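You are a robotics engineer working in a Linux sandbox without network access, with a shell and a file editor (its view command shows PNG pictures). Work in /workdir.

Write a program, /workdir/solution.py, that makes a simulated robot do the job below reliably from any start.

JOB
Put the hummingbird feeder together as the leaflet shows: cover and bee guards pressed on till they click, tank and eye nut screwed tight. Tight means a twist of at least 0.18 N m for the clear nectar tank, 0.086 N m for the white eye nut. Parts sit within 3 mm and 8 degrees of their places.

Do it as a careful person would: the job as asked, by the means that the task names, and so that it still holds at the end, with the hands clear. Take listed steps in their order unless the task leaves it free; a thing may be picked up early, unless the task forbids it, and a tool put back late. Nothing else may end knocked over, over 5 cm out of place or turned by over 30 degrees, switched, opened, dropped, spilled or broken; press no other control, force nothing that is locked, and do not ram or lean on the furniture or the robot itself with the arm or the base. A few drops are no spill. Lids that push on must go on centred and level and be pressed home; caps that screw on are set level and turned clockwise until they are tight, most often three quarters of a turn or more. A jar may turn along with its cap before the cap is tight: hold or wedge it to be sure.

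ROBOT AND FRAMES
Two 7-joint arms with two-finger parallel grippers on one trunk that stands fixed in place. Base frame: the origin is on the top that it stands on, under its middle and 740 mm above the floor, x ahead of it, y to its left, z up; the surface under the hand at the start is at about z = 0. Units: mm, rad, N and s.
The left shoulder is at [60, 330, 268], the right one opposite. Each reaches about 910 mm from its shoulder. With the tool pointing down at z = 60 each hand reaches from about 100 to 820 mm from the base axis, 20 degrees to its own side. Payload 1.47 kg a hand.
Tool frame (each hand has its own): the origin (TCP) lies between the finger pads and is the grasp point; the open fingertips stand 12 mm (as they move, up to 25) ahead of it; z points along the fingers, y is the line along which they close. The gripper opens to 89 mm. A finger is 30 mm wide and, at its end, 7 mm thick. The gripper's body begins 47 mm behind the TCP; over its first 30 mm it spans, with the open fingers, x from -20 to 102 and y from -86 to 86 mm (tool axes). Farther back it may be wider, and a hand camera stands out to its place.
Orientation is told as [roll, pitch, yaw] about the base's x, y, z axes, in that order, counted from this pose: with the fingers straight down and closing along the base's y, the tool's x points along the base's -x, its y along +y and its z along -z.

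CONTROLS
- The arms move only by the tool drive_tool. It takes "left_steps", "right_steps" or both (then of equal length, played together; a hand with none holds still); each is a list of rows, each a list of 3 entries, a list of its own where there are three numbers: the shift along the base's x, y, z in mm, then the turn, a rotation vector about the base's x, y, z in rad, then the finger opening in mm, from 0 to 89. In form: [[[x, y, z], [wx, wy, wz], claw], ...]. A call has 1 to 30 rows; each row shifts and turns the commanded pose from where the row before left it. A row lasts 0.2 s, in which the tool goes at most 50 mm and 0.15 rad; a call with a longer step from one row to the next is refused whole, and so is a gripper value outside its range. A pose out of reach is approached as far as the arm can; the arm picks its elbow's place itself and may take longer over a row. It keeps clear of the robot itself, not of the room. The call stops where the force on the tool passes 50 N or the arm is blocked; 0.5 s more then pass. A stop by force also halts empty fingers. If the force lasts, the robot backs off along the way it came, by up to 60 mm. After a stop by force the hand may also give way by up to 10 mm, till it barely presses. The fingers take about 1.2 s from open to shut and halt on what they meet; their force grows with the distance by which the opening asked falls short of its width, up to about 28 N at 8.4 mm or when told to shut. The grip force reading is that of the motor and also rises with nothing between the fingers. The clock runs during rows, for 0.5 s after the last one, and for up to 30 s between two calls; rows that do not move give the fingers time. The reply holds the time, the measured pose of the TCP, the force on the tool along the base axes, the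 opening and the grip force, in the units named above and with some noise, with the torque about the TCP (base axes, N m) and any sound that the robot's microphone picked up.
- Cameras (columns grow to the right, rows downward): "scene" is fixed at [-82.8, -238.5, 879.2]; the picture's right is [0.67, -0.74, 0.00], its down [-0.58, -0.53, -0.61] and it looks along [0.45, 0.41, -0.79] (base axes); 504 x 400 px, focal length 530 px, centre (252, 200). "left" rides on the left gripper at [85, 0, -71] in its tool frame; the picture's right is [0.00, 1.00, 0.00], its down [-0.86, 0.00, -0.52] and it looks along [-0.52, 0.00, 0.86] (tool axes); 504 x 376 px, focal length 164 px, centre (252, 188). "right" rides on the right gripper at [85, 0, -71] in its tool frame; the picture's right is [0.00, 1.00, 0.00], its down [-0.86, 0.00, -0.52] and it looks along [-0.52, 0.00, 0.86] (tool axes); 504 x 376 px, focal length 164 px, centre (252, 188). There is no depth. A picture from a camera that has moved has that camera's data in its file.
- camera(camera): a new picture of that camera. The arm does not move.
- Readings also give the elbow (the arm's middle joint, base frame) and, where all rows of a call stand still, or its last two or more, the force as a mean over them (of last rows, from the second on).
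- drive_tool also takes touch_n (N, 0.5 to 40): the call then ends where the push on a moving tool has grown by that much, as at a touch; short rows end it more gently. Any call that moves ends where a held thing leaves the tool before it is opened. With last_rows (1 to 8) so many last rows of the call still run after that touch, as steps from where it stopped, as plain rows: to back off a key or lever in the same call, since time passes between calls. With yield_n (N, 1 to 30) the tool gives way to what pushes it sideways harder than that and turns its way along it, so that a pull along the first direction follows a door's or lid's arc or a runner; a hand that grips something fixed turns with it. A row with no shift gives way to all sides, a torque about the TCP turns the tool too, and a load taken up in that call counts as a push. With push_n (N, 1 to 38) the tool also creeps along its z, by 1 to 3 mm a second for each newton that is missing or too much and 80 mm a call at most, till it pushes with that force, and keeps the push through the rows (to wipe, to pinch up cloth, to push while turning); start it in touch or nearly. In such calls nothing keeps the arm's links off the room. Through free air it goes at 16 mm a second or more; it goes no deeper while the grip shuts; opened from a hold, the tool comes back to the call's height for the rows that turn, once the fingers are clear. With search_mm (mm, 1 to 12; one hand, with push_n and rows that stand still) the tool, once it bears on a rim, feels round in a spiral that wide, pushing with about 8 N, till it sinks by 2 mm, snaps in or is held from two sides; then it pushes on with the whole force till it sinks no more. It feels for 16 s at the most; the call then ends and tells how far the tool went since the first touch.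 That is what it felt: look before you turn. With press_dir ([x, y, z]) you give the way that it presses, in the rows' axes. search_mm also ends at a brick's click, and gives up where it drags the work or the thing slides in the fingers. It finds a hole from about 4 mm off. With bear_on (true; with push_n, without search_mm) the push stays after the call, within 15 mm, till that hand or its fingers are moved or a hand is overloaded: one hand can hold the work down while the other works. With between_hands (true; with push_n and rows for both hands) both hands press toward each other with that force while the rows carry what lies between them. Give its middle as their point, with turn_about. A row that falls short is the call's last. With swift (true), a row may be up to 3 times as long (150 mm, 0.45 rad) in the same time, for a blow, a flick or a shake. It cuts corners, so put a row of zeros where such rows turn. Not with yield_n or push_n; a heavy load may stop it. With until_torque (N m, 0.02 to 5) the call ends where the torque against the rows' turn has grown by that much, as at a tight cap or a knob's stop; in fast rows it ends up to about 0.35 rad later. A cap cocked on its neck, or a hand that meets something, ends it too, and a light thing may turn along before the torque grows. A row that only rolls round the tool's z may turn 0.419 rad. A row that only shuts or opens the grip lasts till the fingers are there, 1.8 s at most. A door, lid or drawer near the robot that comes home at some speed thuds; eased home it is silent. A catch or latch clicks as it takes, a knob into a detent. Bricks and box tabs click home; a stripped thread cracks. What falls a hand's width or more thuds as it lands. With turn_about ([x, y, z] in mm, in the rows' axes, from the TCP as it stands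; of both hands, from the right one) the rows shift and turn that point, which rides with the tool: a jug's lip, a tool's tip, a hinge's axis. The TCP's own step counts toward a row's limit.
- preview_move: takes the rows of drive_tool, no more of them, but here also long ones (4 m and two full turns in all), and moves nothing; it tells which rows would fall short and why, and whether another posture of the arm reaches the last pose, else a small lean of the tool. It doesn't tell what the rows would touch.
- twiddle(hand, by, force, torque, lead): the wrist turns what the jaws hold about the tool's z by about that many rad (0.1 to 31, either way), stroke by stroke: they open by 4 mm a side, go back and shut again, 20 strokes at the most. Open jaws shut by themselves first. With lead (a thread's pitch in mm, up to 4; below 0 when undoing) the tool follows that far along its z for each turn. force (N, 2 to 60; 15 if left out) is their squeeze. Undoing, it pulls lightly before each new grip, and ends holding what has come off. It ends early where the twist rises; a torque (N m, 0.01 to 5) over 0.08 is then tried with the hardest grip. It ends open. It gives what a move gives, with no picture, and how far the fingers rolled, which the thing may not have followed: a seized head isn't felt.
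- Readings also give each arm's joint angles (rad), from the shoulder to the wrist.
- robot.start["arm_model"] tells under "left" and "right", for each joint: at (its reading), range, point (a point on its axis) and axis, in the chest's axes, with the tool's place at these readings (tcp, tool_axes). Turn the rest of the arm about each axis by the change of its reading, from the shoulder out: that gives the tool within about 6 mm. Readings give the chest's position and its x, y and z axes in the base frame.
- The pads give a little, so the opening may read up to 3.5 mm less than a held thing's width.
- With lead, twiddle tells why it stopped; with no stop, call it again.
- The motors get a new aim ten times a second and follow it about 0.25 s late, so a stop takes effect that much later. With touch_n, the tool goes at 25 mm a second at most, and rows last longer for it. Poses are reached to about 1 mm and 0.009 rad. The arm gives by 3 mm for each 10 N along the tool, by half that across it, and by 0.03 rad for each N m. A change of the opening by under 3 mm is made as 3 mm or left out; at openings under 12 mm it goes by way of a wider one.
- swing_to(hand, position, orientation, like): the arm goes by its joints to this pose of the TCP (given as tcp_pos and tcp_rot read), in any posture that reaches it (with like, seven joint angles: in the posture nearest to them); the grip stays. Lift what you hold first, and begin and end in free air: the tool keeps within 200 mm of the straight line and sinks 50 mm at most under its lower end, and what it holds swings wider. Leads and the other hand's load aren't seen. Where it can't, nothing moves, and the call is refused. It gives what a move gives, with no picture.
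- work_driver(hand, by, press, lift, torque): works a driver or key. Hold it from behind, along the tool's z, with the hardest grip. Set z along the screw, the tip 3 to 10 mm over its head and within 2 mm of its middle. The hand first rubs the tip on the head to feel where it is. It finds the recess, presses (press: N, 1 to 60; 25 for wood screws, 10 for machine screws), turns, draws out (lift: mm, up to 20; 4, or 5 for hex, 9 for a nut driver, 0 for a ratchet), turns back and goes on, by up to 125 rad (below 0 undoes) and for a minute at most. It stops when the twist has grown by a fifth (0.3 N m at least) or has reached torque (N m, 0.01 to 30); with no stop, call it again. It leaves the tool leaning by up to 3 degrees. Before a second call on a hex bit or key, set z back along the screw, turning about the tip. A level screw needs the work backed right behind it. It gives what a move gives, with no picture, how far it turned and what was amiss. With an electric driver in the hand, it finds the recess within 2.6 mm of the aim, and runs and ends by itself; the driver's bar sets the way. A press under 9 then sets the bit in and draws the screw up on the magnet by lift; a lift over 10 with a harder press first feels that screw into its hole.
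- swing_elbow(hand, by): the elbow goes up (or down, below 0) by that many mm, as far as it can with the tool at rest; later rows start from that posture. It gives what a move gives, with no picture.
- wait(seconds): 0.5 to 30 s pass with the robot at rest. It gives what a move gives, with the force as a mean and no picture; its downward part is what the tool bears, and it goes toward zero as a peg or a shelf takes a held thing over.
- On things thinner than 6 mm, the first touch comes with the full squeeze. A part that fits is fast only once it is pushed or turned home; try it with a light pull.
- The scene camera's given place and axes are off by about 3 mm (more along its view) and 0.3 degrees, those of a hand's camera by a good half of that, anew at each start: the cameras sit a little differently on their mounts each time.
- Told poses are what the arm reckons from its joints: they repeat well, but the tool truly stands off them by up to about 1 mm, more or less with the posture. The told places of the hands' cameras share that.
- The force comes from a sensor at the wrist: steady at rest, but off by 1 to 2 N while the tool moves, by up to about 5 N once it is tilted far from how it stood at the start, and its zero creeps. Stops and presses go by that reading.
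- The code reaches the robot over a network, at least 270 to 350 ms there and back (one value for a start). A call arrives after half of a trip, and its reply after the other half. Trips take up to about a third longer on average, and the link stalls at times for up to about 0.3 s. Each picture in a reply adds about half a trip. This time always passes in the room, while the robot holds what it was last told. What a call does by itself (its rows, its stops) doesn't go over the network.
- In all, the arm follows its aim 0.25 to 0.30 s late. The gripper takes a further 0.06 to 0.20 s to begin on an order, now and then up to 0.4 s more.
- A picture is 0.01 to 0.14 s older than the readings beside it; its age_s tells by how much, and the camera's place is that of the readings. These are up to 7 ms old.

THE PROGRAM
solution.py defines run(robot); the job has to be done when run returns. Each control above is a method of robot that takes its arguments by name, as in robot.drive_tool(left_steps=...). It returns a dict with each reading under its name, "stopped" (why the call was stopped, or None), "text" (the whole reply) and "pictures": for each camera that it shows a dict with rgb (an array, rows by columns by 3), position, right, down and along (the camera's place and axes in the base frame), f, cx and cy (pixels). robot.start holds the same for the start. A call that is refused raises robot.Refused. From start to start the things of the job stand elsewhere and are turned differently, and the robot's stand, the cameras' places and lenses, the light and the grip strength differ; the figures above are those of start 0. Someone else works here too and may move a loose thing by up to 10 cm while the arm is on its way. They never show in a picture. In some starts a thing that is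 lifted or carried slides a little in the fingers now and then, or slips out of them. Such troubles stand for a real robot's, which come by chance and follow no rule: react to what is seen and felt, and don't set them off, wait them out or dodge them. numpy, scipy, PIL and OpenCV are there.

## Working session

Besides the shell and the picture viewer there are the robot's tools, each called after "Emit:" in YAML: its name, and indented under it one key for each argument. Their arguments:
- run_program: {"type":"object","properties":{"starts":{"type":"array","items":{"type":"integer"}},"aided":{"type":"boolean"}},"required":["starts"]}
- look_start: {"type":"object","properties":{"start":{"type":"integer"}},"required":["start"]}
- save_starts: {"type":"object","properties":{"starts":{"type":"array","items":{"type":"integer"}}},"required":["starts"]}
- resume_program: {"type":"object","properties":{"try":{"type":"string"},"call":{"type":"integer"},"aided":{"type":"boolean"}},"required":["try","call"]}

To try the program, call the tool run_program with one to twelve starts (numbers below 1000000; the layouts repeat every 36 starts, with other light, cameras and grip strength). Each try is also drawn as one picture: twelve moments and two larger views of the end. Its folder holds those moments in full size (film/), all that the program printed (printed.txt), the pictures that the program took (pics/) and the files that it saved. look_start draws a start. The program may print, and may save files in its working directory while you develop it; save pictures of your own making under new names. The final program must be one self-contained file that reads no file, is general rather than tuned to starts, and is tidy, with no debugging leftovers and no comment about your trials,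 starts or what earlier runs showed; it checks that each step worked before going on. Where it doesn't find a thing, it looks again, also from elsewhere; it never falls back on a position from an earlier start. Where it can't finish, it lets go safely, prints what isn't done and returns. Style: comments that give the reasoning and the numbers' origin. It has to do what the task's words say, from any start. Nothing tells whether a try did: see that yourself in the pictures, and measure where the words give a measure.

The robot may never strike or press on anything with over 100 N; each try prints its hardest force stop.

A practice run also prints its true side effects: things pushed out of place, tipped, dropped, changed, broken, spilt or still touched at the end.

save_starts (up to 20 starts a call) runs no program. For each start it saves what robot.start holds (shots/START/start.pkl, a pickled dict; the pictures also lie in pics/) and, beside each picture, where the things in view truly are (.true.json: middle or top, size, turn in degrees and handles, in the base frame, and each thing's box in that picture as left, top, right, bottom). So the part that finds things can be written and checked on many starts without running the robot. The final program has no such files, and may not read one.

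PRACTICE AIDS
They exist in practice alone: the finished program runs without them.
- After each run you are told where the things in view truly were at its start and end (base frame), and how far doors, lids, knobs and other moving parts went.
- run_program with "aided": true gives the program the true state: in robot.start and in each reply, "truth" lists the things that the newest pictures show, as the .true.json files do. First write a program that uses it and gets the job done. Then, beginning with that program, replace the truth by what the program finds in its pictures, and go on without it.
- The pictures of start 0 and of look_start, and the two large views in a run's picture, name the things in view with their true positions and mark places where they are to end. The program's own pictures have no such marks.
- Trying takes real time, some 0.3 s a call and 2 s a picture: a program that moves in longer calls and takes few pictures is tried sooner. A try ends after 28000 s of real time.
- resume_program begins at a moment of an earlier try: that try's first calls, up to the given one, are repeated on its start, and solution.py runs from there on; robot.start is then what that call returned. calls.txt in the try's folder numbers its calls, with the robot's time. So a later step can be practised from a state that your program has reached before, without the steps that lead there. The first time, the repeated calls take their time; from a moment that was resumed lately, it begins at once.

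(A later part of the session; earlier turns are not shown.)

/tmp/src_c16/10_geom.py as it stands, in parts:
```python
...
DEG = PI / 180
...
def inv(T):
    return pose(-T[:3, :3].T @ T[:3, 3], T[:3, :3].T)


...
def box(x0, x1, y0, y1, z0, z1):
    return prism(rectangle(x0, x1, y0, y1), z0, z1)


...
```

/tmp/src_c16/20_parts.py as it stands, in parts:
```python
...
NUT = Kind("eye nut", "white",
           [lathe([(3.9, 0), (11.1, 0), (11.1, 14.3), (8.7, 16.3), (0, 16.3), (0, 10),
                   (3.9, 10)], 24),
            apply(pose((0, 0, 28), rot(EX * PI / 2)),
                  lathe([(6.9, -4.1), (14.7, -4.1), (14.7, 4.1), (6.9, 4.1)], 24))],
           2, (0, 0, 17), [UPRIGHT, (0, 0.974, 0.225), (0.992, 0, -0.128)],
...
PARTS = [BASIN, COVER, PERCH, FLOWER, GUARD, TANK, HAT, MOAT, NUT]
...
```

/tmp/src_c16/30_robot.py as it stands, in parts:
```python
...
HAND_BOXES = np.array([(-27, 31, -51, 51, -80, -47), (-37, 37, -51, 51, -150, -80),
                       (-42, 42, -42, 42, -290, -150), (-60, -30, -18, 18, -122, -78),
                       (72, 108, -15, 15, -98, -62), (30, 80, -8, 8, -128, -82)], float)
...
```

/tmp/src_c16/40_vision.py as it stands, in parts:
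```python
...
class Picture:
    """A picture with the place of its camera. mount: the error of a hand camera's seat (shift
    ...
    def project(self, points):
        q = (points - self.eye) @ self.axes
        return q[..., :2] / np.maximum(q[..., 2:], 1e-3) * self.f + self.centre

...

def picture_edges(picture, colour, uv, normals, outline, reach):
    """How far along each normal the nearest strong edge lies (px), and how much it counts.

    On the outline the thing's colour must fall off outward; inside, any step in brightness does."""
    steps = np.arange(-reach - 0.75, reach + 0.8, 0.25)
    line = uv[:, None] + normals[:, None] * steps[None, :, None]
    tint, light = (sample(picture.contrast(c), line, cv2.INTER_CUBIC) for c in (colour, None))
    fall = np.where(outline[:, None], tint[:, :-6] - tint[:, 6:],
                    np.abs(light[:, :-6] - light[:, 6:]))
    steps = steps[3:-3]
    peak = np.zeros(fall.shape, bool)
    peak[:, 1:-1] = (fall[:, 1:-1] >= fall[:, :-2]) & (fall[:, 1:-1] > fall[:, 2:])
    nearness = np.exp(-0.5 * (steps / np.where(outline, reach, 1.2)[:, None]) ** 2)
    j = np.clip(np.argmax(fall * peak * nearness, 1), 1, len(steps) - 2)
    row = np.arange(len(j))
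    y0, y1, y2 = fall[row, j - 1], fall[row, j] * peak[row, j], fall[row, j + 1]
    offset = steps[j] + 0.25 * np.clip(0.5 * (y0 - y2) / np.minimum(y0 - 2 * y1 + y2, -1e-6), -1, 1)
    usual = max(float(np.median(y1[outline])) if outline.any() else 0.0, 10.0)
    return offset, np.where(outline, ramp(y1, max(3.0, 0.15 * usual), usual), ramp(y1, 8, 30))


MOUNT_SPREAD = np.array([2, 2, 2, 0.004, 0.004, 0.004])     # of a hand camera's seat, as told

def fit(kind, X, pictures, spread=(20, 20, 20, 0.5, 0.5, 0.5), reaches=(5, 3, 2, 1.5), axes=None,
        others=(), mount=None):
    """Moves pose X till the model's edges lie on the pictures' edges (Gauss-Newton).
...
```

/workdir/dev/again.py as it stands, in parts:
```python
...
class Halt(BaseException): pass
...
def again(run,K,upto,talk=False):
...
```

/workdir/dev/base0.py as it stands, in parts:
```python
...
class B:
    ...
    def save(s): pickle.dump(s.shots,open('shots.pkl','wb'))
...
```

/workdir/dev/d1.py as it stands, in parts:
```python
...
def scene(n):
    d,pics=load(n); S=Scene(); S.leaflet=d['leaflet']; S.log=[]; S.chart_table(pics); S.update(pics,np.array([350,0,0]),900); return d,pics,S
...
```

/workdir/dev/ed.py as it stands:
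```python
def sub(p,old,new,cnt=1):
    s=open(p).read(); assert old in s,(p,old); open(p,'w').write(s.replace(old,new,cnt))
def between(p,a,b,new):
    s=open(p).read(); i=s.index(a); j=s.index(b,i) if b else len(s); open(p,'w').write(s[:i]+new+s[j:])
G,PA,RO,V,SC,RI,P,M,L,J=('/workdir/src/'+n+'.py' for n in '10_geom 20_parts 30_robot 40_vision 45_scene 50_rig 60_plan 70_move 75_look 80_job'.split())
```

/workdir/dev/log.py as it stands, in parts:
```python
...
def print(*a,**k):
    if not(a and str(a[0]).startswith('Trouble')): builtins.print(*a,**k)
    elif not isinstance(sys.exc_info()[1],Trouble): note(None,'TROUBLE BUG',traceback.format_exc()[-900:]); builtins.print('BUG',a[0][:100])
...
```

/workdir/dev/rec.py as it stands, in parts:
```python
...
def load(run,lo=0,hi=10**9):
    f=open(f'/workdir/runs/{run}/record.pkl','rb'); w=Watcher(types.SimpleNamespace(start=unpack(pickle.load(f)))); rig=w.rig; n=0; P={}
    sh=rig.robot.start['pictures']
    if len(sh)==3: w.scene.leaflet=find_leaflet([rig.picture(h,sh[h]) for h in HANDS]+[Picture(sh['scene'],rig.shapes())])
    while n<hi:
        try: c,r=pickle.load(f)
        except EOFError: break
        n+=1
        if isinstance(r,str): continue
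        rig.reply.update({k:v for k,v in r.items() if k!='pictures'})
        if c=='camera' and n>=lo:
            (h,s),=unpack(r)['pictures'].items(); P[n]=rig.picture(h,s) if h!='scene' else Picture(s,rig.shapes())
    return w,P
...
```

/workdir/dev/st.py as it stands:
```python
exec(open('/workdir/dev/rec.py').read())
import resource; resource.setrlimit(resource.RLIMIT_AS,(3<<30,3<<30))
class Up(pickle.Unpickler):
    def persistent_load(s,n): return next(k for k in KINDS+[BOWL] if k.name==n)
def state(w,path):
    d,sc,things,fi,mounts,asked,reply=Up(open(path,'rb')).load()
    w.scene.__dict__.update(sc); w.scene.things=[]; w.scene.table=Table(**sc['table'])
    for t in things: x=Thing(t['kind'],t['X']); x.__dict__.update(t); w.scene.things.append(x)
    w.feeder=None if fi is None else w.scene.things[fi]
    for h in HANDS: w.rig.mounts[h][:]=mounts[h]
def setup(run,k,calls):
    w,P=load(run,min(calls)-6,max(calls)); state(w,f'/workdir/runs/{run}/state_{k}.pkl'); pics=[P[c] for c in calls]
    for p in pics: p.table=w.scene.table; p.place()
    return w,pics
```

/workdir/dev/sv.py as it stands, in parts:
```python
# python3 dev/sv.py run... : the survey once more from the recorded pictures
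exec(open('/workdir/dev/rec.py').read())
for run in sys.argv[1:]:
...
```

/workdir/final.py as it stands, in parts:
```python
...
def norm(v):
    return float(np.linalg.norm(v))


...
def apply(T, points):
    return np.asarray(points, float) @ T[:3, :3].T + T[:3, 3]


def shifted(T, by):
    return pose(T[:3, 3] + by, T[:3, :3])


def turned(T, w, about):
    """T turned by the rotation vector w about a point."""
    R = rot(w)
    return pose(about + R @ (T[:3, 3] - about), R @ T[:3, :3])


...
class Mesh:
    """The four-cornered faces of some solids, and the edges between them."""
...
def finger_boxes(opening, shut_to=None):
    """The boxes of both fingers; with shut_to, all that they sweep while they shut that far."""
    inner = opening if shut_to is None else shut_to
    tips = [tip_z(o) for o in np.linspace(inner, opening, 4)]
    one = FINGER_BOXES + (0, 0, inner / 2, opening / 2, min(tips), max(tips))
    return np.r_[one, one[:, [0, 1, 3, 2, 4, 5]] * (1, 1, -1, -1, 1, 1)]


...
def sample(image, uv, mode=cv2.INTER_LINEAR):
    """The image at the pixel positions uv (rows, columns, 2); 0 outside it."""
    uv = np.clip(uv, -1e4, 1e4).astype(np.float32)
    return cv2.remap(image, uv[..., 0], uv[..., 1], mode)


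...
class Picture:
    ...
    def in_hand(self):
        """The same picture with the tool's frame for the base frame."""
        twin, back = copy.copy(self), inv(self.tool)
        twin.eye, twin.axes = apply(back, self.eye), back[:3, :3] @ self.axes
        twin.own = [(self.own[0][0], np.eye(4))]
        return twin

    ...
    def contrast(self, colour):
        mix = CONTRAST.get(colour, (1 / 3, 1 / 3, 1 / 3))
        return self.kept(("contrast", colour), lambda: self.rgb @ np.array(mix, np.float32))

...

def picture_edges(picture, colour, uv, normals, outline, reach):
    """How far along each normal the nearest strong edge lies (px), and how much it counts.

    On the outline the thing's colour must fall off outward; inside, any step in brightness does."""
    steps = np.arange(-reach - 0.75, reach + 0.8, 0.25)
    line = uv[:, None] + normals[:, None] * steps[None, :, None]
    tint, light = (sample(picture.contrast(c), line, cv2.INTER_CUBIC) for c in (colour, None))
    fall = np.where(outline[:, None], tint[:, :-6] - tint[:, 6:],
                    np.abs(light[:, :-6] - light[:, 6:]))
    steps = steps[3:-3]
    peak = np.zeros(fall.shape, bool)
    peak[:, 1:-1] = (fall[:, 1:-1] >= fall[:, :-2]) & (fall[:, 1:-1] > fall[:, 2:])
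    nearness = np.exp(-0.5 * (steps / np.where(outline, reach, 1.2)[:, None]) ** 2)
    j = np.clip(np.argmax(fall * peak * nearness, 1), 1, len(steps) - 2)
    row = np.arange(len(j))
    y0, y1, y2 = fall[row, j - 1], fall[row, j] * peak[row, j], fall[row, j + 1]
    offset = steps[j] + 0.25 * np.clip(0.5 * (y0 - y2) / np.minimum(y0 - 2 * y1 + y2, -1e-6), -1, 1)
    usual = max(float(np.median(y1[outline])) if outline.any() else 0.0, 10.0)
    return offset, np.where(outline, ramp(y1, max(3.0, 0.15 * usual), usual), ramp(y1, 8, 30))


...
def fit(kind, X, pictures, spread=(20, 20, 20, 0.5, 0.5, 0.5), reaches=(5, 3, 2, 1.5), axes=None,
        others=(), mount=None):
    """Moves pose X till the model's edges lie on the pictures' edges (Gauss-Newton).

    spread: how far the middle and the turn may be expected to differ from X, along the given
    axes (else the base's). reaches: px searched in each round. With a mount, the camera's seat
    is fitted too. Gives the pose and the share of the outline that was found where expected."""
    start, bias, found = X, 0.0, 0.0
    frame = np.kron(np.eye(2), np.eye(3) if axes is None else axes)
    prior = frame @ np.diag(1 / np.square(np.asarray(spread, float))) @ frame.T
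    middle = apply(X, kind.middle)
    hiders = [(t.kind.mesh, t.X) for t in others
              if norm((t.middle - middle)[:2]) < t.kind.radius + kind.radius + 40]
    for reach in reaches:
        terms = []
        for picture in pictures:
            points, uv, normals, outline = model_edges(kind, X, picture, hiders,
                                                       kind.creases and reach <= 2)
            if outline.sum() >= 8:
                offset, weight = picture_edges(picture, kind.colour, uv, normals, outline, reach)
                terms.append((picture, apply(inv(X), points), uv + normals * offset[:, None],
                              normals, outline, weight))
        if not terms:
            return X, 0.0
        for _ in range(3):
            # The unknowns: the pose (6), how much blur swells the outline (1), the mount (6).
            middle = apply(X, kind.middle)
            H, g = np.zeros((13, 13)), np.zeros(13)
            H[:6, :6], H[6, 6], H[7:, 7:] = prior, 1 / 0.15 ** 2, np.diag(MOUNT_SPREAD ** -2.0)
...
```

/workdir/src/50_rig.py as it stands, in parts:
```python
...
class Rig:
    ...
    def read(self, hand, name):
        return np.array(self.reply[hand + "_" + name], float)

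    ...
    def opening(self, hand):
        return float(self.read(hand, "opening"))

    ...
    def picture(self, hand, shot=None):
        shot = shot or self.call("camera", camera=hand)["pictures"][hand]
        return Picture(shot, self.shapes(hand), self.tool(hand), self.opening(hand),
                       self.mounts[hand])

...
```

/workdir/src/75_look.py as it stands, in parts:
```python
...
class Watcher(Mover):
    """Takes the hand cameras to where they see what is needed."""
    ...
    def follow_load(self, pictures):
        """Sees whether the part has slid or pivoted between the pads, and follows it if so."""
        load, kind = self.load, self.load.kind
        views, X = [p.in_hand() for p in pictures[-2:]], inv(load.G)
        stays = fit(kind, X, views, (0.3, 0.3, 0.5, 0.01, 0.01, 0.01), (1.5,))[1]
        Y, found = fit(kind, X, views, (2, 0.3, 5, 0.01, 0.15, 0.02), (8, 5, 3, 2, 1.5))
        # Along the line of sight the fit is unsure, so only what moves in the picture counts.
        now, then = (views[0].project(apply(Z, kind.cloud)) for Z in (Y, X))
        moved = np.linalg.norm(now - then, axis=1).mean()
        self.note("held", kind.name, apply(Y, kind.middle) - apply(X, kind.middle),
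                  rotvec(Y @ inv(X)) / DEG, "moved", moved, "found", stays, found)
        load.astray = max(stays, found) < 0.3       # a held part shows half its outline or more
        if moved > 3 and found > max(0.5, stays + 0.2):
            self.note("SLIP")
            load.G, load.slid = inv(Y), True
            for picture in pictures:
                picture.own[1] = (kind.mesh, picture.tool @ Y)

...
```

```bash
cd /workdir && nproc; free -g | head -2; df -h /workdir /tmp | tail -2; ls runs/*/record.pkl | wc -l; ls runs/*/record.pkl | sed 's#runs/##;s#/record.pkl##' | tr '\n' ' '; echo; grep -c "SLIP" runs/0[3-9]*/notes.txt | grep -v ":0" | tr '\n' ' '; echo; grep -h -B1 "s SLIP" runs/0[3-9]*/notes.txt | grep held | cut -c1-150
```

```text
2
               total        used        free      shared  buff/cache   available
Mem:               3           0           3           0           0           3
/dev/vda        252G   12G   70G  15% /
/dev/vda        252G   12G   70G  15% /
112
019_start0 020_start0 021_start0 022_start0 023_start0 024_start0 025_start0 026_start0 027_start0 028_start1 028_start10 028_start12 028_start14 028_start5 028_start7 030_start1 030_start10 030_start11 030_start12 030_start14 030_start17 030_start6 030_start7 031_start1 031_start10 031_start11 031_start12 031_start14 031_start17 031_start6 031_start7 033_start12 033_start14 033_start15 033_start17 033_start18 033_start20 033_start33 033_start6 034_start13 034_start16 034_start19 034_start2 034_start21 034_start4 034_start8 034_start9 035_start22 035_start23 035_start24 035_start25 035_start26 035_start27 035_start28 035_start29 036_start24 036_start30 036_start31 036_start32 036_start34 036_start35 037_start2 037_start32 037_start34 037_start35 037_start4 037_start8 038_start34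 039_start8 040_start38 040_start44 040_start45 040_start48 040_start53 040_start70 041_start53 042_start39 042_start41 042_start42 042_start43 042_start46 042_start47 043_start36 043_start37 043_start40 043_start49 043_start50 043_start51 045_start54 045_start59 045_start60 045_start61 045_start62 045_start63 055_start63 055_start64 055_start65 055_start66 055_start67 055_start90 056_start126 056_start68 056_start69 056_start71 056_start72 056_start73 057_start108 057_start72 057_start74 057_start75 057_start76 057_start77 
runs/031_start1/notes.txt:1 runs/031_start10/notes.txt:2 runs/031_start11/notes.txt:1 runs/031_start14/notes.txt:5 runs/033_start15/notes.txt:1 runs/033_start33/notes.txt:1 runs/033_start6/notes.txt:3 runs/034_start13/notes.txt:1 runs/034_start19/notes.txt:2 runs/034_start2/notes.txt:2 runs/034_start21/notes.txt:1 runs/034_start4/notes.txt:2 runs/035_start26/notes.txt:1 runs/035_start27/notes.txt:1 runs/035_start28/notes.txt:1 runs/036_start30/notes.txt:1 runs/036_start31/notes.txt:3 runs/037_start34/notes.txt:2 runs/037_start4/notes.txt:1 runs/037_start8/notes.txt:1 runs/040_start53/notes.txt:1 runs/040_start70/notes.txt:2 runs/042_start39/notes.txt:2 runs/042_start41/notes.txt:1 runs/042_start46/notes.txt:1 runs/042_start47/notes.txt:3 runs/043_start50/notes.txt:2 runs/045_start54/notes.txt:1 runs/045_start59/notes.txt:2 runs/045_start60/notes.txt:2 runs/045_start61/notes.txt:2 runs/055_start63/notes.txt:1 runs/055_start66/notes.txt:4 runs/055_start90/notes.txt:2 runs/056_start126/notes.txt:1 runs/056_start71/notes.txt:1 runs/056_start72/notes.txt:1 runs/057_start74/notes.txt:1 runs/057_start75/notes.txt:4 
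#443 730s held bee guard [-4.58  0.39 -0.25] [-0.04 -1.67  0.07] moved 4.73 found 0.10 0.84
#518 1031s held tank [ 0.44 -2.1  -2.08] [-0.11  2.86  0.01] moved 3.86 found 0.36 0.79
#548 1087s held tank [-1.96  0.26  0.24] [-0.06 -3.14 -0.55] moved 3.70 found 0.43 0.76
#591 1066s held tank [-2.05  1.29 -0.42] [ 0.09 -3.63 -0.13] moved 5.00 found 0.24 0.63
#1082 2466s held eye nut [ 2.33 -0.45  2.63] [-0.59 -6.95 -1.47] moved 4.15 found 0.51 0.73
#1109 2509s held eye nut [ 1.7  -0.29  3.9 ] [-0.49 -7.41 -0.92] moved 4.57 found 0.47 0.69
#1137 2550s held eye nut [ 2.24 -0.51  3.43] [-0.28 -8.56  0.18] moved 4.62 found 0.46 0.80
#1165 2598s held eye nut [ 1.2  -0.27  4.39] [-0.32 -5.91 -0.82] moved 4.65 found 0.41 0.72
#1198 2656s held eye nut [1.73 0.04 3.73] [-0.44 -7.81 -0.29] moved 4.39 found 0.48 0.76
#585 951s held tank [-11.79   1.24   4.98] [ 0.06 10.98 -0.62] moved 8.47 found 0.52 0.77
#650 859s held tank [0.72 0.36 5.56] [-0.    1.19 -0.42] moved 7.37 found 0.21 0.54
#577 806s held tank [ 1.42 -0.75  2.34] [ 0.4  -0.74 -0.09] moved 3.09 found 0.44 0.67
#671 961s held tank [0.78 0.07 5.91] [ 0.   -0.24 -0.08] moved 4.74 found 0.60 0.81
#758 1150s held rain hat [1.11 0.55 3.21] [-0.1   0.64 -0.38] moved 3.60 found 0.23 1.00
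#535 978s held tank [-1.79  0.27 -0.25] [-0.02 -3.04 -0.33] moved 3.68 found 0.54 0.78
#67 163s held cover [-1.17 -1.43 -3.19] [-0.26  0.47  0.39] moved 4.13 found 0.28 0.95
#819 1492s held tank [-1.36 -1.73 -2.55] [ 0.23 -2.82  0.43] moved 6.14 found 0.41 0.77
#469 754s held bee guard [-3.89 -0.04  8.51] [ 0.05  3.22 -1.55] moved 4.57 found 0.20 0.81
#508 867s held bee guard [-3.02  0.42 -0.57] [-0.15  5.36  0.37] moved 3.50 found 0.20 0.88
#382 537s held bee guard [-1.48 -0.98  5.78] [-0.04 -3.07 -0.72] moved 4.38 found 0.16 0.81
#64 123s held cover [ 0.72 -0.78  3.58] [0.02 0.15 0.23] moved 3.75 found 0.14 0.94
#515 781s held bee guard [-1.78  0.38  6.02] [-0.03 -1.66  0.39] moved 3.98 found 0.09 0.78
#564 773s held eye nut [ 6.85  0.31 -4.82] [  0.24 -25.31  -0.5 ] moved 3.38 found 0.28 0.55
#126 189s held perch [1.94 1.21 2.74] [-0.8   0.4   0.09] moved 4.25 found 0.26 0.78
#604 768s held tank [-1.06  0.72 -0.5 ] [-0.14 -2.72 -0.1 ] moved 3.38 found 0.47 0.77
#121 167s held cover [ 0.43 -0.55  0.15] [0.23 0.03 4.19] moved 4.38 found 0.50 0.73
#616 844s held tank [ 0.16 -0.02 -2.74] [-0.07 -1.76 -0.4 ] moved 3.69 found 0.36 0.59
#657 910s held tank [ 1.71 -0.18  6.47] [-2.5  -2.44 -0.73] moved 6.09 found 0.34 0.75
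#757 1178s held rain hat [-0.07  0.48  5.89] [ 0.05 -0.25 -0.4 ] moved 4.37 found 0.38 1.00
#250 345s held perch [-0.91  0.05 -4.06] [-1.46  2.64  1.39] moved 4.92 found 0.42 0.76
#699 1144s held tank [ 0.39 -0.14  6.84] [-0.24 -0.28  0.11] moved 5.03 found 0.62 0.84
#64 108s held cover [ 1.03 -0.94  3.4 ] [ 0.37 -0.02  0.1 ] moved 3.96 found 0.21 0.90
#100 174s held cover [ 0.91  0.24 -0.83] [-0.27 12.5  -3.15] moved 8.52 found 0.11 0.76
#191 305s held perch [-0.35  0.51  4.84] [ 0.02 -2.26  0.16] moved 3.71 found 0.29 0.76
#183 290s held perch [-0.74 -0.09  7.48] [ 0.24 -6.7   0.18] moved 5.25 found 0.32 0.80
#361 557s held flower [ 4.02  0.78 -2.06] [ 0.13 11.27  0.65] moved 3.32 found 0.37 0.68
#616 1089s held tank [-1.38 -0.51  1.52] [-0.07 -3.31  0.19] moved 3.31 found 0.50 0.83
#646 1134s held tank [1.91 0.24 2.58] [-0.25 -1.97  0.29] moved 3.20 found 0.64 0.87
#67 115s held perch [0.56 3.06 0.13] [ 0.12 -7.58  0.55] moved 4.42 found 0.33 0.81
#622 1056s held tank [ 0.82 -0.1   5.89] [-0.81 -0.79  0.53] moved 4.96 found 0.55 0.85
#233 361s held perch [1.36 0.2  2.86] [-0.    2.83  0.6 ] moved 3.52 found 0.47 0.79
#612 978s held tank [-1.79 -0.09 -0.46] [ 0.05 -2.28 -0.03] moved 3.17 found 0.59 0.83
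#658 1046s held tank [ 0.84 -0.05  4.97] [-0.09 -0.71 -0.19] moved 4.28 found 0.55 0.80
#685 1009s held tank [-1.39 -0.62 -0.24] [-0.   -3.64  0.24] moved 4.16 found 0.38 0.75
#717 1056s held tank [3.13 0.1  1.96] [ 0.15 -1.58  0.5 ] moved 4.03 found 0.57 0.80
#1047 1450s held perch [-1.15 -0.32 -2.87] [ 2.49  0.1  -2.02] moved 3.94 found 0.47 0.88
#559 853s held tank [ 1.62 -0.02  5.54] [-0.08  2.26 -0.22] moved 8.39 found 0.33 0.62
#587 892s held tank [3.28 0.07 2.25] [-0.91 -2.21 -0.23] moved 4.44 found 0.48 0.86
#554 809s held tank [-0.21  0.29  3.85] [-0.    0.52 -0.51] moved 4.28 found 0.43 0.66
#716 1096s held eye nut [ 1.57 -0.12 -9.03] [  0.11 -15.89  -0.71] moved 5.15 found 0.43 0.68
#653 1004s held tank [1.97 0.38 2.44] [-0.16  0.2   0.42] moved 3.63 found 0.52 0.74
#681 1043s held tank [1.81 0.22 2.08] [-0.1  -0.6   0.15] moved 3.05 found 0.52 0.77
#223 384s held perch [-2.05  0.08 -2.25] [-3.01  0.03  2.14] moved 4.31 found 0.40 0.80
#67 145s held tank [-2.79 -1.14 -0.46] [ 0.12 -3.41  0.47] moved 5.12 found 0.33 0.55
#130 260s held cover [ 0.67 -0.    6.26] [ 0.16 -0.25  0.14] moved 5.66 found 0.16 0.87
#641 1111s held rain hat [0.16 0.24 6.06] [ 0.19 -0.32  0.06] moved 4.69 found 0.34 0.98
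#775 1333s held eye nut [1.23 0.54 3.1 ] [-0.08  2.19  0.31] moved 3.87 found 0.40 0.88
#358 576s held perch [-0.53 -0.17 -2.65] [-0.04  3.76  0.04] moved 3.10 found 0.50 0.85
#675 1046s held tank [-1.5  -1.36  0.96] [-0.18 -4.17  1.65] moved 3.36 found 0.57 0.77
#603 1095s held tank [ 5.47 -0.07  3.28] [0.02 6.96 0.36] moved 11.46 found 0.33 0.61
#575 995s held tank [1.44 0.02 4.45] [ 0.1  -0.19 -0.18] moved 4.41 found 0.56 0.84
#655 1199s held rain hat [1.53 0.28 0.23] [ 0.08  9.23 -0.35] moved 4.01 found 0.09 0.94
#244 371s held perch [-0.78  0.47  4.85] [ 0.3  -2.57 -0.32] moved 3.05 found 0.45 0.87
#785 1323s held eye nut [0.59 0.44 4.29] [-0.27 -6.82  0.52] moved 3.88 found 0.36 0.73
#823 1388s held eye nut [0.66 0.33 4.38] [-0.61 -6.82 -0.28] moved 4.00 found 0.40 0.78
#856 1443s held eye nut [2.82 0.46 0.76] [ 0.73 -8.18  3.62] moved 3.13 found 0.35 0.64
#886 1491s held eye nut [0.43 0.31 3.72] [ 0.07 -6.98  0.34] moved 3.26 found 0.44 0.67
```

```bash
cd /workdir && mkdir -p /tmp/held && cat > dev/held.py <<'E'
# dumps the in-hand views of runs: python3 dev/held.py RUNDIR...
import re
exec(open('/workdir/dev/again.py').read())
for run in sys.argv[1:]:
    notes=open(f'/workdir/runs/{run}/notes.txt').read().split('\n')
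    Ks=sorted(int(re.findall(r'state_(\d+)',f)[0]) for f in glob.glob(f'/workdir/runs/{run}/state_*.pkl'))
    held=[(int(l.split()[0][1:]),l) for l in notes if ' held ' in l]
    out=[]
    for K,K2 in zip(Ks,Ks[1:]+[10**6]):
        hs=[(n,l) for n,l in held if K<n<=K2 and ('nut' in l or 'flower' in l or 'guard' in l or 'perch' in l)]
        if not hs: continue
        if 'nut' not in hs[0][1] and 'flower' not in hs[0][1] and (K%3): continue
        fl=Watcher.follow_load
        def hook(s,pictures):
            ps=[]
            for p in pictures[-2:]:
                q=p.in_hand(); ps.append(dict(rgb=p.rgb.astype(np.uint8),eye=q.eye,axes=q.axes,f=p.f,centre=p.centre,tool=p.tool,opening=s.rig.opening(s.load.hand)))
            out.append(dict(run=run,n=s.rig.robot.n,kind=s.load.kind.name,G=s.load.G.copy(),views=ps,slid=s.load.slid,leaflet=s.scene.leaflet))
            raise Halt('held')
        Watcher.follow_load=hook
        try: again(run,K,hs[0][0]+1)
        except Exception as e: print('err',run,K,e)
        Watcher.follow_load=fl
    pickle.dump(out,open(f'/tmp/held/{run}.pkl','wb')); print(run,len(out),flush=True)
E
(time python3 dev/held.py 057_start75 | grep -v "^halt") 2>&1 | tail
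```

```text
057_start75 12

real	0m17.911s
user	0m17.590s
sys	0m0.204s
```

```bash
cd /workdir && ls runs | grep -E "^(04[0-9]|05[0-9])_start" | grep -v 057_start75 | while read r; do [ -f runs/$r/record.pkl ] && echo $r; done | xargs -P2 -n4 timeout 500 python3 dev/held.py 2>&1 | grep -v "^halt\|^Trouble" | tr '\n' ';' | cut -c1-2500
```

```text
040_start38 11;040_start53 10;040_start44 8;040_start45 10;040_start48 9;040_start70 12;042_start41 8;041_start53 2;042_start39 7;042_start47 9;042_start42 11;043_start36 7;043_start37 6;042_start43 10;043_start40 12;042_start46 8;043_start49 8;045_start59 8;043_start50 9;045_start60 11;043_start51 10;045_start61 11;045_start54 9;045_start63 0;055_start63 7;055_start64 9;045_start62 9;055_start65 12;055_start66 10;056_start68 9;055_start67 9;055_start90 8;056_start69 11;056_start126 10;056_start71 13;056_start73 7;057_start108 10;056_start72 10;057_start76 7;057_start72 10;057_start77 9;057_start74 9;
```

```bash
cd /workdir && cat > dev/heval.py <<'E'
exec(open('/workdir/dev/rec.py').read())
KN={k.name:k for k in PARTS}
def mk(v):
    p=Picture.__new__(Picture); p.rgb=v['rgb'].astype(np.float32); p.size=np.array(p.rgb.shape[1::-1]); p.f=v['f']; p.centre=v['centre']; p.eye=v['eye']; p.axes=v['axes']; p.tool=v['tool']; p.cache={}; p.table=None
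    p.own=[(Mesh([box(*b) for b in np.r_[finger_boxes(v['opening']),HAND_BOXES[:3]]]),np.eye(4))]; return p
D=[d for f in sorted(glob.glob('/tmp/held/*.pkl')) for d in pickle.load(open(f,'rb'))]
pe=picture_edges; EITHER=[False]
src=open('/workdir/src/40_vision.py').read(); i=src.index('def picture_edges'); j=src.index('MOUNT_SPREAD =')
exec(src[i:j].replace('tint[:, :-6] - tint[:, 6:],','(np.abs(tint[:, :-6] - tint[:, 6:]) if EITHER[0] else tint[:, :-6] - tint[:, 6:]),'))
def test(kind,X,views,e1,e2):
    EITHER[0]=e1; stays=fit(kind, X, views, (0.3, 0.3, 0.5, 0.01, 0.01, 0.01), (1.5,))[1]
    EITHER[0]=e2; Y,found=fit(kind, X, views, (2, 0.3, 5, 0.01, 0.15, 0.02), (8, 5, 3, 2, 1.5))
    return stays,found,Y
def px(kind,v,X,Y): return np.linalg.norm(v.project(apply(X,kind.cloud))-v.project(apply(Y,kind.cloud)),axis=1).mean()
E
cat > /tmp/e1.py <<'E'
exec(open('/workdir/dev/heval.py').read())
for d in D:
    if d['kind']!=sys.argv[1]: continue
    kind=KN[d['kind']]; V=[mk(v) for v in d['views']]; X=inv(d['G']); o=[]
    for e in (False,True):
        s,f,Y=test(kind,X,V,e,e); m=px(kind,V[0],X,Y); o.append(f"st {s:.2f} f {f:.2f} mv {m:4.1f} {'SLIP' if m>3 and f>max(.5,s+.2) else '    '}")
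    print(d['run'],d['n'],*o,sep=' | ')
E
python3 /tmp/e1.py "eye nut"
```

```text
040_start38 | 728 | st 0.64 f 0.68 mv  1.4      | st 0.87 f 0.72 mv  1.4     
040_start38 | 757 | st 0.25 f 0.37 mv  2.6      | st 0.82 f 0.88 mv  1.1     
040_start38 | 782 | st 0.95 f 0.94 mv  0.9      | st 1.00 f 1.00 mv  0.8     
040_start44 | 841 | st 0.71 f 0.75 mv  0.9      | st 0.82 f 0.83 mv  0.9     
040_start44 | 873 | st 0.58 f 0.64 mv  1.4      | st 0.88 f 0.95 mv  1.4     
040_start44 | 901 | st 0.52 f 0.68 mv  1.2      | st 0.92 f 0.91 mv  0.4     
040_start45 | 756 | st 0.87 f 0.89 mv  0.4      | st 0.94 f 0.95 mv  0.4     
040_start45 | 791 | st 0.60 f 0.72 mv  1.2      | st 0.96 f 0.95 mv  1.2     
040_start45 | 821 | st 0.85 f 0.97 mv  0.6      | st 0.84 f 0.94 mv  0.7     
040_start48 | 852 | st 0.68 f 0.77 mv  1.2      | st 0.84 f 0.90 mv  1.2     
040_start48 | 882 | st 0.59 f 0.76 mv  1.1      | st 0.88 f 0.94 mv  0.8     
040_start53 | 819 | st 1.00 f 0.99 mv  0.4      | st 1.00 f 0.99 mv  0.4     
040_start70 | 934 | st 0.28 f 0.39 mv  4.2      | st 0.52 f 0.74 mv  3.7 SLIP
040_start70 | 962 | st 1.00 f 0.83 mv  0.5      | st 0.99 f 0.85 mv  1.7     
041_start53 | 68 | st 0.73 f 0.74 mv  0.6      | st 0.94 f 0.93 mv  0.6     
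041_start53 | 100 | st 1.00 f 0.85 mv  0.6      | st 0.95 f 1.00 mv  0.5     
042_start39 | 583 | st 0.72 f 0.73 mv  0.9      | st 0.89 f 0.93 mv  0.9     
042_start39 | 837 | st 0.87 f 0.84 mv  0.4      | st 0.89 f 0.91 mv  0.5     
042_start41 | 692 | st 0.53 f 0.43 mv  5.1      | st 0.89 f 0.87 mv  1.7     
042_start41 | 725 | st 0.87 f 0.87 mv  3.6      | st 0.96 f 0.92 mv  1.3     
042_start42 | 789 | st 0.69 f 0.65 mv  3.4      | st 0.88 f 0.80 mv 21.0     
042_start42 | 813 | st 0.62 f 0.74 mv  1.3      | st 0.86 f 0.72 mv  1.7     
042_start42 | 880 | st 0.69 f 0.89 mv  1.9      | st 0.73 f 0.97 mv  1.8     
042_start42 | 905 | st 0.45 f 0.62 mv  3.3      | st 0.88 f 0.67 mv  5.0     
042_start42 | 938 | st 0.51 f 0.61 mv  2.0      | st 0.77 f 0.77 mv  1.8     
042_start42 | 974 | st 0.82 f 0.86 mv  0.4      | st 1.00 f 0.98 mv  0.5     
042_start43 | 777 | st 0.49 f 0.49 mv  1.4      | st 0.81 f 0.83 mv  0.9     
042_start43 | 837 | st 0.72 f 0.71 mv  0.7      | st 0.81 f 0.81 mv  0.7     
042_start43 | 862 | st 0.71 f 0.94 mv  0.8      | st 0.90 f 0.98 mv  1.2     
042_start46 | 527 | st 0.74 f 0.78 mv  0.6      | st 0.83 f 0.82 mv  0.5     
042_start46 | 809 | st 0.88 f 0.89 mv  0.6      | st 0.90 f 0.92 mv  0.6     
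042_start46 | 835 | st 0.79 f 0.96 mv  1.3      | st 0.94 f 0.95 mv  0.8     
042_start47 | 815 | st 0.68 f 0.73 mv  1.0      | st 0.90 f 0.93 mv  0.9     
042_start47 | 844 | st 0.68 f 0.70 mv  0.7      | st 0.87 f 0.94 mv  0.7     
042_start47 | 872 | st 1.00 f 1.00 mv  0.3      | st 1.00 f 1.00 mv  0.8     
043_start36 | 752 | st 0.84 f 0.89 mv  0.6      | st 0.89 f 0.93 mv  0.6     
043_start36 | 779 | st 0.60 f 0.70 mv  0.7      | st 0.87 f 0.91 mv  0.6     
043_start37 | 677 | st 0.46 f 0.48 mv  2.3      | st 0.82 f 0.79 mv  1.7     
043_start37 | 754 | st 0.92 f 0.94 mv  0.5      | st 0.92 f 0.98 mv  1.0     
043_start40 | 893 | st 0.99 f 0.94 mv  0.6      | st 0.97 f 1.00 mv  0.6     
043_start40 | 922 | st 0.88 f 0.90 mv  2.7      | st 0.99 f 0.95 mv  2.6     
043_start49 | 767 | st 0.56 f 0.69 mv  1.3      | st 0.80 f 0.81 mv  1.1     
043_start49 | 798 | st 1.00 f 1.00 mv  0.8      | st 1.00 f 0.99 mv  0.5     
043_start50 | 889 | st 0.55 f 0.78 mv  1.6      | st 0.77 f 0.87 mv  1.5     
043_start50 | 917 | st 0.70 f 0.82 mv  1.2      | st 0.89 f 0.92 mv  1.1     
043_start50 | 947 | st 0.68 f 0.72 mv  1.1      | st 0.88 f 0.93 mv  1.1     
043_start51 | 791 | st 0.45 f 0.63 mv  3.3      | st 0.84 f 0.93 mv  0.7     
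043_start51 | 826 | st 0.99 f 0.97 mv  0.8      | st 0.99 f 0.97 mv  1.5     
045_start54 | 1545 | st 0.80 f 0.79 mv  0.8      | st 0.92 f 0.91 mv  0.8     
045_start54 | 1581 | st 0.72 f 0.90 mv  1.4      | st 0.76 f 0.84 mv  2.0     
045_start59 | 750 | st 0.38 f 0.50 mv  4.0      | st 0.53 f 0.59 mv  4.0     
045_start59 | 781 | st 0.78 f 0.70 mv  0.5      | st 0.97 f 0.85 mv  0.6     
045_start60 | 716 | st 0.43 f 0.68 mv  5.2 SLIP | st 0.93 f 0.69 mv  9.4     
045_start60 | 746 | st 0.45 f 0.57 mv  3.1      | st 0.76 f 0.84 mv  2.0     
045_start60 | 775 | st 1.00 f 0.92 mv  0.4      | st 1.00 f 0.98 mv  0.3     
045_start61 | 839 | st 0.71 f 0.69 mv  0.8      | st 0.91 f 0.94 mv  0.8     
045_start61 | 864 | st 0.73 f 0.72 mv  0.7      | st 0.85 f 0.74 mv  0.7     
045_start62 | 590 | st 0.69 f 0.80 mv  2.5      | st 0.87 f 0.85 mv  0.6     
045_start62 | 789 | st 0.59 f 0.65 mv  3.7      | st 0.92 f 0.89 mv  1.1     
045_start62 | 818 | st 0.69 f 0.72 mv  1.2      | st 0.84 f 0.90 mv  1.3     
055_start63 | 844 | st 0.84 f 0.93 mv  1.0      | st 0.85 f 0.96 mv  1.0     
055_start63 | 887 | st 0.89 f 0.85 mv  1.2      | st 0.86 f 0.95 mv  0.4     
055_start64 | 717 | st 0.41 f 0.56 mv  1.0      | st 0.71 f 0.90 mv  2.9     
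055_start64 | 745 | st 0.85 f 0.82 mv  1.2      | st 1.00 f 0.88 mv  0.8     
055_start65 | 697 | st 0.67 f 0.65 mv  1.2      | st 0.94 f 0.81 mv  3.8     
055_start65 | 730 | st 0.57 f 0.55 mv  0.8      | st 0.69 f 0.69 mv  0.8     
055_start65 | 755 | st 0.76 f 0.93 mv  1.4      | st 0.76 f 0.92 mv  1.5     
055_start66 | 710 | st 0.63 f 0.72 mv  2.9      | st 0.73 f 0.73 mv  2.7     
055_start66 | 739 | st 0.63 f 0.77 mv  1.3      | st 0.70 f 0.78 mv  1.3     
055_start66 | 775 | st 0.40 f 0.88 mv  3.9 SLIP | st 0.69 f 0.88 mv  4.6     
055_start66 | 803 | st 0.81 f 0.91 mv  0.9      | st 0.84 f 0.99 mv  1.7     
055_start67 | 805 | st 0.70 f 0.70 mv  0.7      | st 0.83 f 0.83 mv  0.7     
055_start67 | 829 | st 1.00 f 0.98 mv  0.6      | st 1.00 f 0.97 mv  0.8     
055_start90 | 821 | st 0.78 f 0.79 mv  0.7      | st 0.92 f 0.90 mv  0.7     
055_start90 | 848 | st 1.00 f 0.92 mv  0.5      | st 0.93 f 0.95 mv  1.3     
056_start126 | 820 | st 0.82 f 0.78 mv  0.4      | st 0.87 f 0.84 mv  0.4     
056_start126 | 849 | st 1.00 f 0.81 mv  0.4      | st 1.00 f 0.93 mv  0.4     
056_start68 | 698 | st 0.73 f 0.69 mv  0.9      | st 0.88 f 0.88 mv  0.9     
056_start68 | 726 | st 0.89 f 0.82 mv  0.5      | st 0.89 f 0.95 mv  1.8     
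056_start69 | 761 | st 0.71 f 0.75 mv  0.9      | st 0.83 f 0.91 mv  1.0     
056_start69 | 797 | st 0.62 f 0.70 mv  1.4      | st 0.82 f 0.78 mv  0.7     
056_start69 | 825 | st 0.67 f 0.68 mv  0.6      | st 0.92 f 0.90 mv  0.4     
056_start69 | 847 | st 0.90 f 0.91 mv  0.4      | st 1.00 f 0.97 mv  0.5     
056_start71 | 734 | st 0.72 f 0.87 mv  2.6      | st 0.88 f 0.87 mv  2.6     
056_start71 | 757 | st 0.69 f 0.77 mv  3.1      | st 0.87 f 0.81 mv  3.4     
056_start71 | 782 | st 0.65 f 0.71 mv  1.0      | st 0.79 f 0.70 mv  5.1     
056_start71 | 817 | st 0.29 f 0.44 mv  1.7      | st 0.64 f 0.89 mv  1.3     
056_start71 | 841 | st 0.71 f 0.66 mv  2.2      | st 0.71 f 0.88 mv  2.0     
056_start73 | 685 | st 0.49 f 0.59 mv  2.2      | st 0.80 f 0.84 mv  0.6     
056_start73 | 716 | st 0.96 f 0.93 mv  0.8      | st 1.00 f 0.95 mv  0.8     
057_start108 | 714 | st 0.86 f 0.88 mv  0.9      | st 0.90 f 0.91 mv  0.9     
057_start108 | 741 | st 0.96 f 0.97 mv  0.5      | st 0.98 f 0.96 mv  0.7     
057_start72 | 701 | st 0.67 f 0.68 mv  0.4      | st 0.92 f 0.91 mv  0.4     
057_start72 | 727 | st 0.86 f 0.92 mv  0.5      | st 0.89 f 0.98 mv  0.9     
057_start74 | 778 | st 0.58 f 0.65 mv  1.1      | st 0.90 f 0.74 mv  0.9     
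057_start74 | 808 | st 0.46 f 0.47 mv  1.9      | st 0.81 f 0.81 mv  1.1     
057_start74 | 842 | st 0.93 f 0.98 mv  0.7      | st 0.96 f 1.00 mv  1.1     
057_start75 | 587 | st 0.50 f 0.58 mv  1.4      | st 0.66 f 0.79 mv  2.3     
057_start75 | 785 | st 0.36 f 0.73 mv  3.9 SLIP | st 0.85 f 0.89 mv  1.0     
057_start75 | 823 | st 0.40 f 0.78 mv  4.0 SLIP | st 0.88 f 0.86 mv  0.9     
057_start75 | 856 | st 0.35 f 0.64 mv  3.1 SLIP | st 0.88 f 0.89 mv  0.8     
057_start75 | 886 | st 0.44 f 0.67 mv  3.3 SLIP | st 0.78 f 0.77 mv  0.6     
057_start75 | 918 | st 0.36 f 0.51 mv  2.2      | st 0.79 f 0.92 mv  1.2     
057_start76 | 847 | st 0.81 f 0.83 mv  0.7      | st 0.87 f 0.90 mv  0.7     
057_start76 | 879 | st 0.89 f 0.84 mv  0.3      | st 0.92 f 0.91 mv  0.6     
057_start77 | 713 | st 0.33 f 0.50 mv  3.1      | st 0.81 f 0.88 mv  0.8     
057_start77 | 741 | st 0.81 f 0.89 mv  1.7      | st 0.81 f 0.90 mv  1.9     
```

```bash
cd /workdir && cat > /tmp/e2.py <<'E'
exec(open('/workdir/dev/heval.py').read())
rng=np.random.default_rng(1); R=[]
for d in D:
    if d['kind']!=sys.argv[1]: continue
    kind=KN[d['kind']]; V=[mk(v) for v in d['views']]; X0=inv(d['G'])
    for k in range(4):
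        X=X0
        if k==1: X=shifted(X0,np.array([rng.normal()*1,0,-rng.uniform(4,8)]))
        if k==2: X=turned(shifted(X0,np.array([rng.normal()*1,0,-rng.uniform(0,4)])),np.array([0,rng.choice([-1,1])*rng.uniform(10,20)*DEG,0]),np.zeros(3))
        if k==3: X=shifted(X0,np.array([rng.choice([-1,1])*rng.uniform(3,5),0,rng.normal()*2]))
        s,f,Y=test(kind,X,V,False,False); su,fu,Yu=test(kind,X,V,True,True)
        EITHER[0]=True; v=fit(kind, Y, V, (0.3, 0.3, 0.5, 0.01, 0.01, 0.01), (1.5,))[1]
        R.append((k,px(kind,V[0],X,X0),s,f,px(kind,V[0],X,Y),px(kind,V[0],Y,X0),su,fu,px(kind,V[0],X,Yu),px(kind,V[0],Yu,X0),v))
R=np.array(R); np.save('/tmp/e2_%s.npy'%sys.argv[1].replace(' ','_'),R)
E
cat > /tmp/e3.py <<'E'
import numpy as np,sys
for name in sys.argv[1:]:
    R=np.load(f'/tmp/e2_{name}.npy'); k,tr,s,f,m,err,su,fu,mu,erru,v=R.T
    A=(m>3)&(f>np.maximum(.5,s+.2))
    vs={'A':(A,err),'B.2':((mu>3)&(fu>np.maximum(.6,su+.2)),erru),'B.15':((mu>3)&(fu>np.maximum(.6,su+.15)),erru),'C0':(A&(v>su),err),'C.05':(A&(v>su+.05),err),'C.1':(A&(v>su+.1),err)}
    print(name,(k==0).sum(),'astray A',(np.maximum(s,f)[k==0]<.3).sum())
    for n,(F,e) in vs.items():
        print('  ',n,'false',F[k==0].sum(),*[f"k{j}: {F[(k==j)&(tr>3.5)].sum()}/{((k==j)&(tr>3.5)).sum()} bad {(F&(e>3))[(k==j)&(tr>3.5)].sum()}" for j in (1,2,3)])
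E
(python3 /tmp/e2.py "eye nut"; python3 /tmp/e2.py "bee guard") & (python3 /tmp/e2.py flower;python3 /tmp/e2.py perch); wait; python3 /tmp/e3.py eye_nut flower bee_guard perch
```

```text
eye_nut 107 astray A 0
   A false 6 k1: 72/96 bad 7 k2: 47/98 bad 16 k3: 50/67 bad 2
   B.2 false 1 k1: 44/96 bad 4 k2: 25/98 bad 8 k3: 42/67 bad 1
   B.15 false 2 k1: 60/96 bad 9 k2: 37/98 bad 14 k3: 47/67 bad 2
   C0 false 1 k1: 72/96 bad 7 k2: 46/98 bad 15 k3: 48/67 bad 2
   C.05 false 1 k1: 69/96 bad 5 k2: 43/98 bad 12 k3: 47/67 bad 1
   C.1 false 1 k1: 64/96 bad 5 k2: 41/98 bad 11 k3: 44/67 bad 1
flower 171 astray A 0
   A false 0 k1: 130/153 bad 22 k2: 45/119 bad 24 k3: 97/109 bad 0
   B.2 false 0 k1: 74/153 bad 0 k2: 7/119 bad 2 k3: 55/109 bad 1
   B.15 false 0 k1: 101/153 bad 3 k2: 17/119 bad 6 k3: 71/109 bad 1
   C0 false 0 k1: 128/153 bad 20 k2: 43/119 bad 22 k3: 96/109 bad 0
   C.05 false 0 k1: 125/153 bad 18 k2: 39/119 bad 18 k3: 96/109 bad 0
   C.1 false 0 k1: 116/153 bad 9 k2: 33/119 bad 12 k3: 93/109 bad 0
bee_guard 53 astray A 0
   A false 0 k1: 45/51 bad 1 k2: 25/36 bad 4 k3: 30/35 bad 4
   B.2 false 1 k1: 40/51 bad 3 k2: 18/36 bad 2 k3: 26/35 bad 10
   B.15 false 1 k1: 40/51 bad 3 k2: 18/36 bad 2 k3: 26/35 bad 10
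   C0 false 0 k1: 45/51 bad 1 k2: 25/36 bad 4 k3: 30/35 bad 4
   C.05 false 0 k1: 45/51 bad 1 k2: 25/36 bad 4 k3: 30/35 bad 4
   C.1 false 0 k1: 45/51 bad 1 k2: 25/36 bad 4 k3: 30/35 bad 4
perch 56 astray A 0
   A false 2 k1: 44/52 bad 2 k2: 33/48 bad 8 k3: 32/37 bad 3
   B.2 false 2 k1: 24/52 bad 9 k2: 18/48 bad 6 k3: 18/37 bad 5
   B.15 false 2 k1: 26/52 bad 10 k2: 20/48 bad 7 k3: 20/37 bad 5
   C0 false 2 k1: 44/52 bad 2 k2: 33/48 bad 8 k3: 32/37 bad 3
   C.05 false 2 k1: 44/52 bad 2 k2: 33/48 bad 8 k3: 31/37 bad 2
   C.1 false 2 k1: 44/52 bad 2 k2: 32/48 bad 7 k3: 30/37 bad 2
```

```bash
cd /workdir && python3 - <<'E'
exec(open('dev/ed.py').read())
sub(V,'''def picture_edges(picture, colour, uv, normals, outline, reach):
    """How far along each normal the nearest strong edge lies (px), and how much it counts.

    On the outline the thing's colour must fall off outward; inside, any step in brightness does."""
    steps = np.arange(-reach - 0.75, reach + 0.8, 0.25)
    line = uv[:, None] + normals[:, None] * steps[None, :, None]
    tint, light = (sample(picture.contrast(c), line, cv2.INTER_CUBIC) for c in (colour, None))
    fall = np.where(outline[:, None], tint[:, :-6] - tint[:, 6:],
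                    np.abs(light[:, :-6] - light[:, 6:]))
''','''def picture_edges(picture, colour, uv, normals, outline, reach, either_way):
    """How far along each normal the nearest strong edge lies (px), and how much it counts.

    On the outline the thing's colour must fall off outward, unless either way will do; inside,
    any step in brightness does."""
    steps = np.arange(-reach - 0.75, reach + 0.8, 0.25)
    line = uv[:, None] + normals[:, None] * steps[None, :, None]
    tint, light = (sample(picture.contrast(c), line, cv2.INTER_CUBIC) for c in (colour, None))
    fall = np.where(outline[:, None], tint[:, :-6] - tint[:, 6:],
                    np.abs(light[:, :-6] - light[:, 6:]))
    fall = np.abs(fall) if either_way else fall
''')
sub(V,'''        others=(), mount=None):
    """Moves pose X''','''        others=(), mount=None, either_way=False):
    """Moves pose X''')
sub(V,'''                offset, weight = picture_edges(picture, kind.colour, uv, normals, outline, reach)
''','''                offset, weight = picture_edges(picture, kind.colour, uv, normals, outline, reach,
                                               either_way)
''')
sub(L,'''        stays = fit(kind, X, views, (0.3, 0.3, 0.5, 0.01, 0.01, 0.01), (1.5,))[1]
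        Y, found''','''
        def shows(Z, either_way=False):
            spread = (0.3, 0.3, 0.5, 0.01, 0.01, 0.01)
            return fit(kind, Z, views, spread, (1.5,), either_way=either_way)[1]

        stays = shows(X)
        Y, found''')
sub(L,'''        if moved > 3 and found > max(0.5, stays + 0.2):
''','''        # In the hand's shade the white nut can be darker than the leaflet behind it.
        if (moved > 3 and found > max(0.5, stays + 0.2)
                and (kind is not NUT or shows(Y, True) > shows(X, True))):
''')
E
grep -n "picture_edges" src/*.py dev/*.py | grep -v heval; cat > /tmp/t.py <<'E'
exec(open('/workdir/dev/again.py').read())
again('057_start75',761,787,True)
again('055_start66',int(sys.argv[1]),777,True)
E
ls runs/055_start66/state_7*; python3 /tmp/t.py $(ls runs/055_start66/ | grep -o "state_7[0-9]*" | sed 's/state_//' | awk '$1<775' | tail -1) 2>&1 | cut -c1-200
```

```text
src/40_vision.py:201:def picture_edges(picture, colour, uv, normals, outline, reach, either_way):
src/40_vision.py:246:                offset, weight = picture_edges(picture, kind.colour, uv, normals, outline, reach,
runs/055_start66/state_719.pkl
runs/055_start66/state_748.pkl
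runs/055_start66/state_785.pkl
# 761 plan eye nut [ 538.5 -426.5    2. ] yaw 165 tilt 17 right Seat cost 0.82 w 29.4 lean 17>0 to [ 429.5 -126.2  188. ] yaw 45 tilt 0
# 770 plan eye nut [ 534.9 -424.9    0.2] yaw 163 tilt 1 right Seat cost 0.52 w 29.4 lean 1>0 to [ 429.5 -126.2  188. ] yaw 45 tilt 0
# 785 held eye nut [0.59 0.44 4.29] [-0.27 -6.82  0.52] moved 3.88 found 0.36 0.73
# 785 feeder rain hat [ 429. -127.   16.] yaw 45 tilt 0 0.88 turn -1.00 0.88 [ 429. -127.   16.] yaw 45 tilt 0
halt 786 mismatch at 786: drive_tool vs preview_move
# 748 plan eye nut [475.7 -65.    3. ] yaw -45 tilt 17 right Seat cost 0.66 w 8.2 lean 17>0 to [313.6 211.  188. ] yaw 142 tilt 0
# 758 plan eye nut [474.2 -64.3   0. ] yaw 132 tilt 0 right Seat cost 0.34 w 8.2 lean 0>0 to [313.6 211.  188. ] yaw 142 tilt 0
# 775 held eye nut [1.23 0.54 3.1 ] [-0.08  2.19  0.31] moved 3.87 found 0.40 0.88
# 775 SLIP
# 775 feeder rain hat [313.2 212.   16. ] yaw 142 tilt 0 0.90 turn 0.00 0.90 [313.2 212.   16. ] yaw 142 tilt 0
halt 777 end
```

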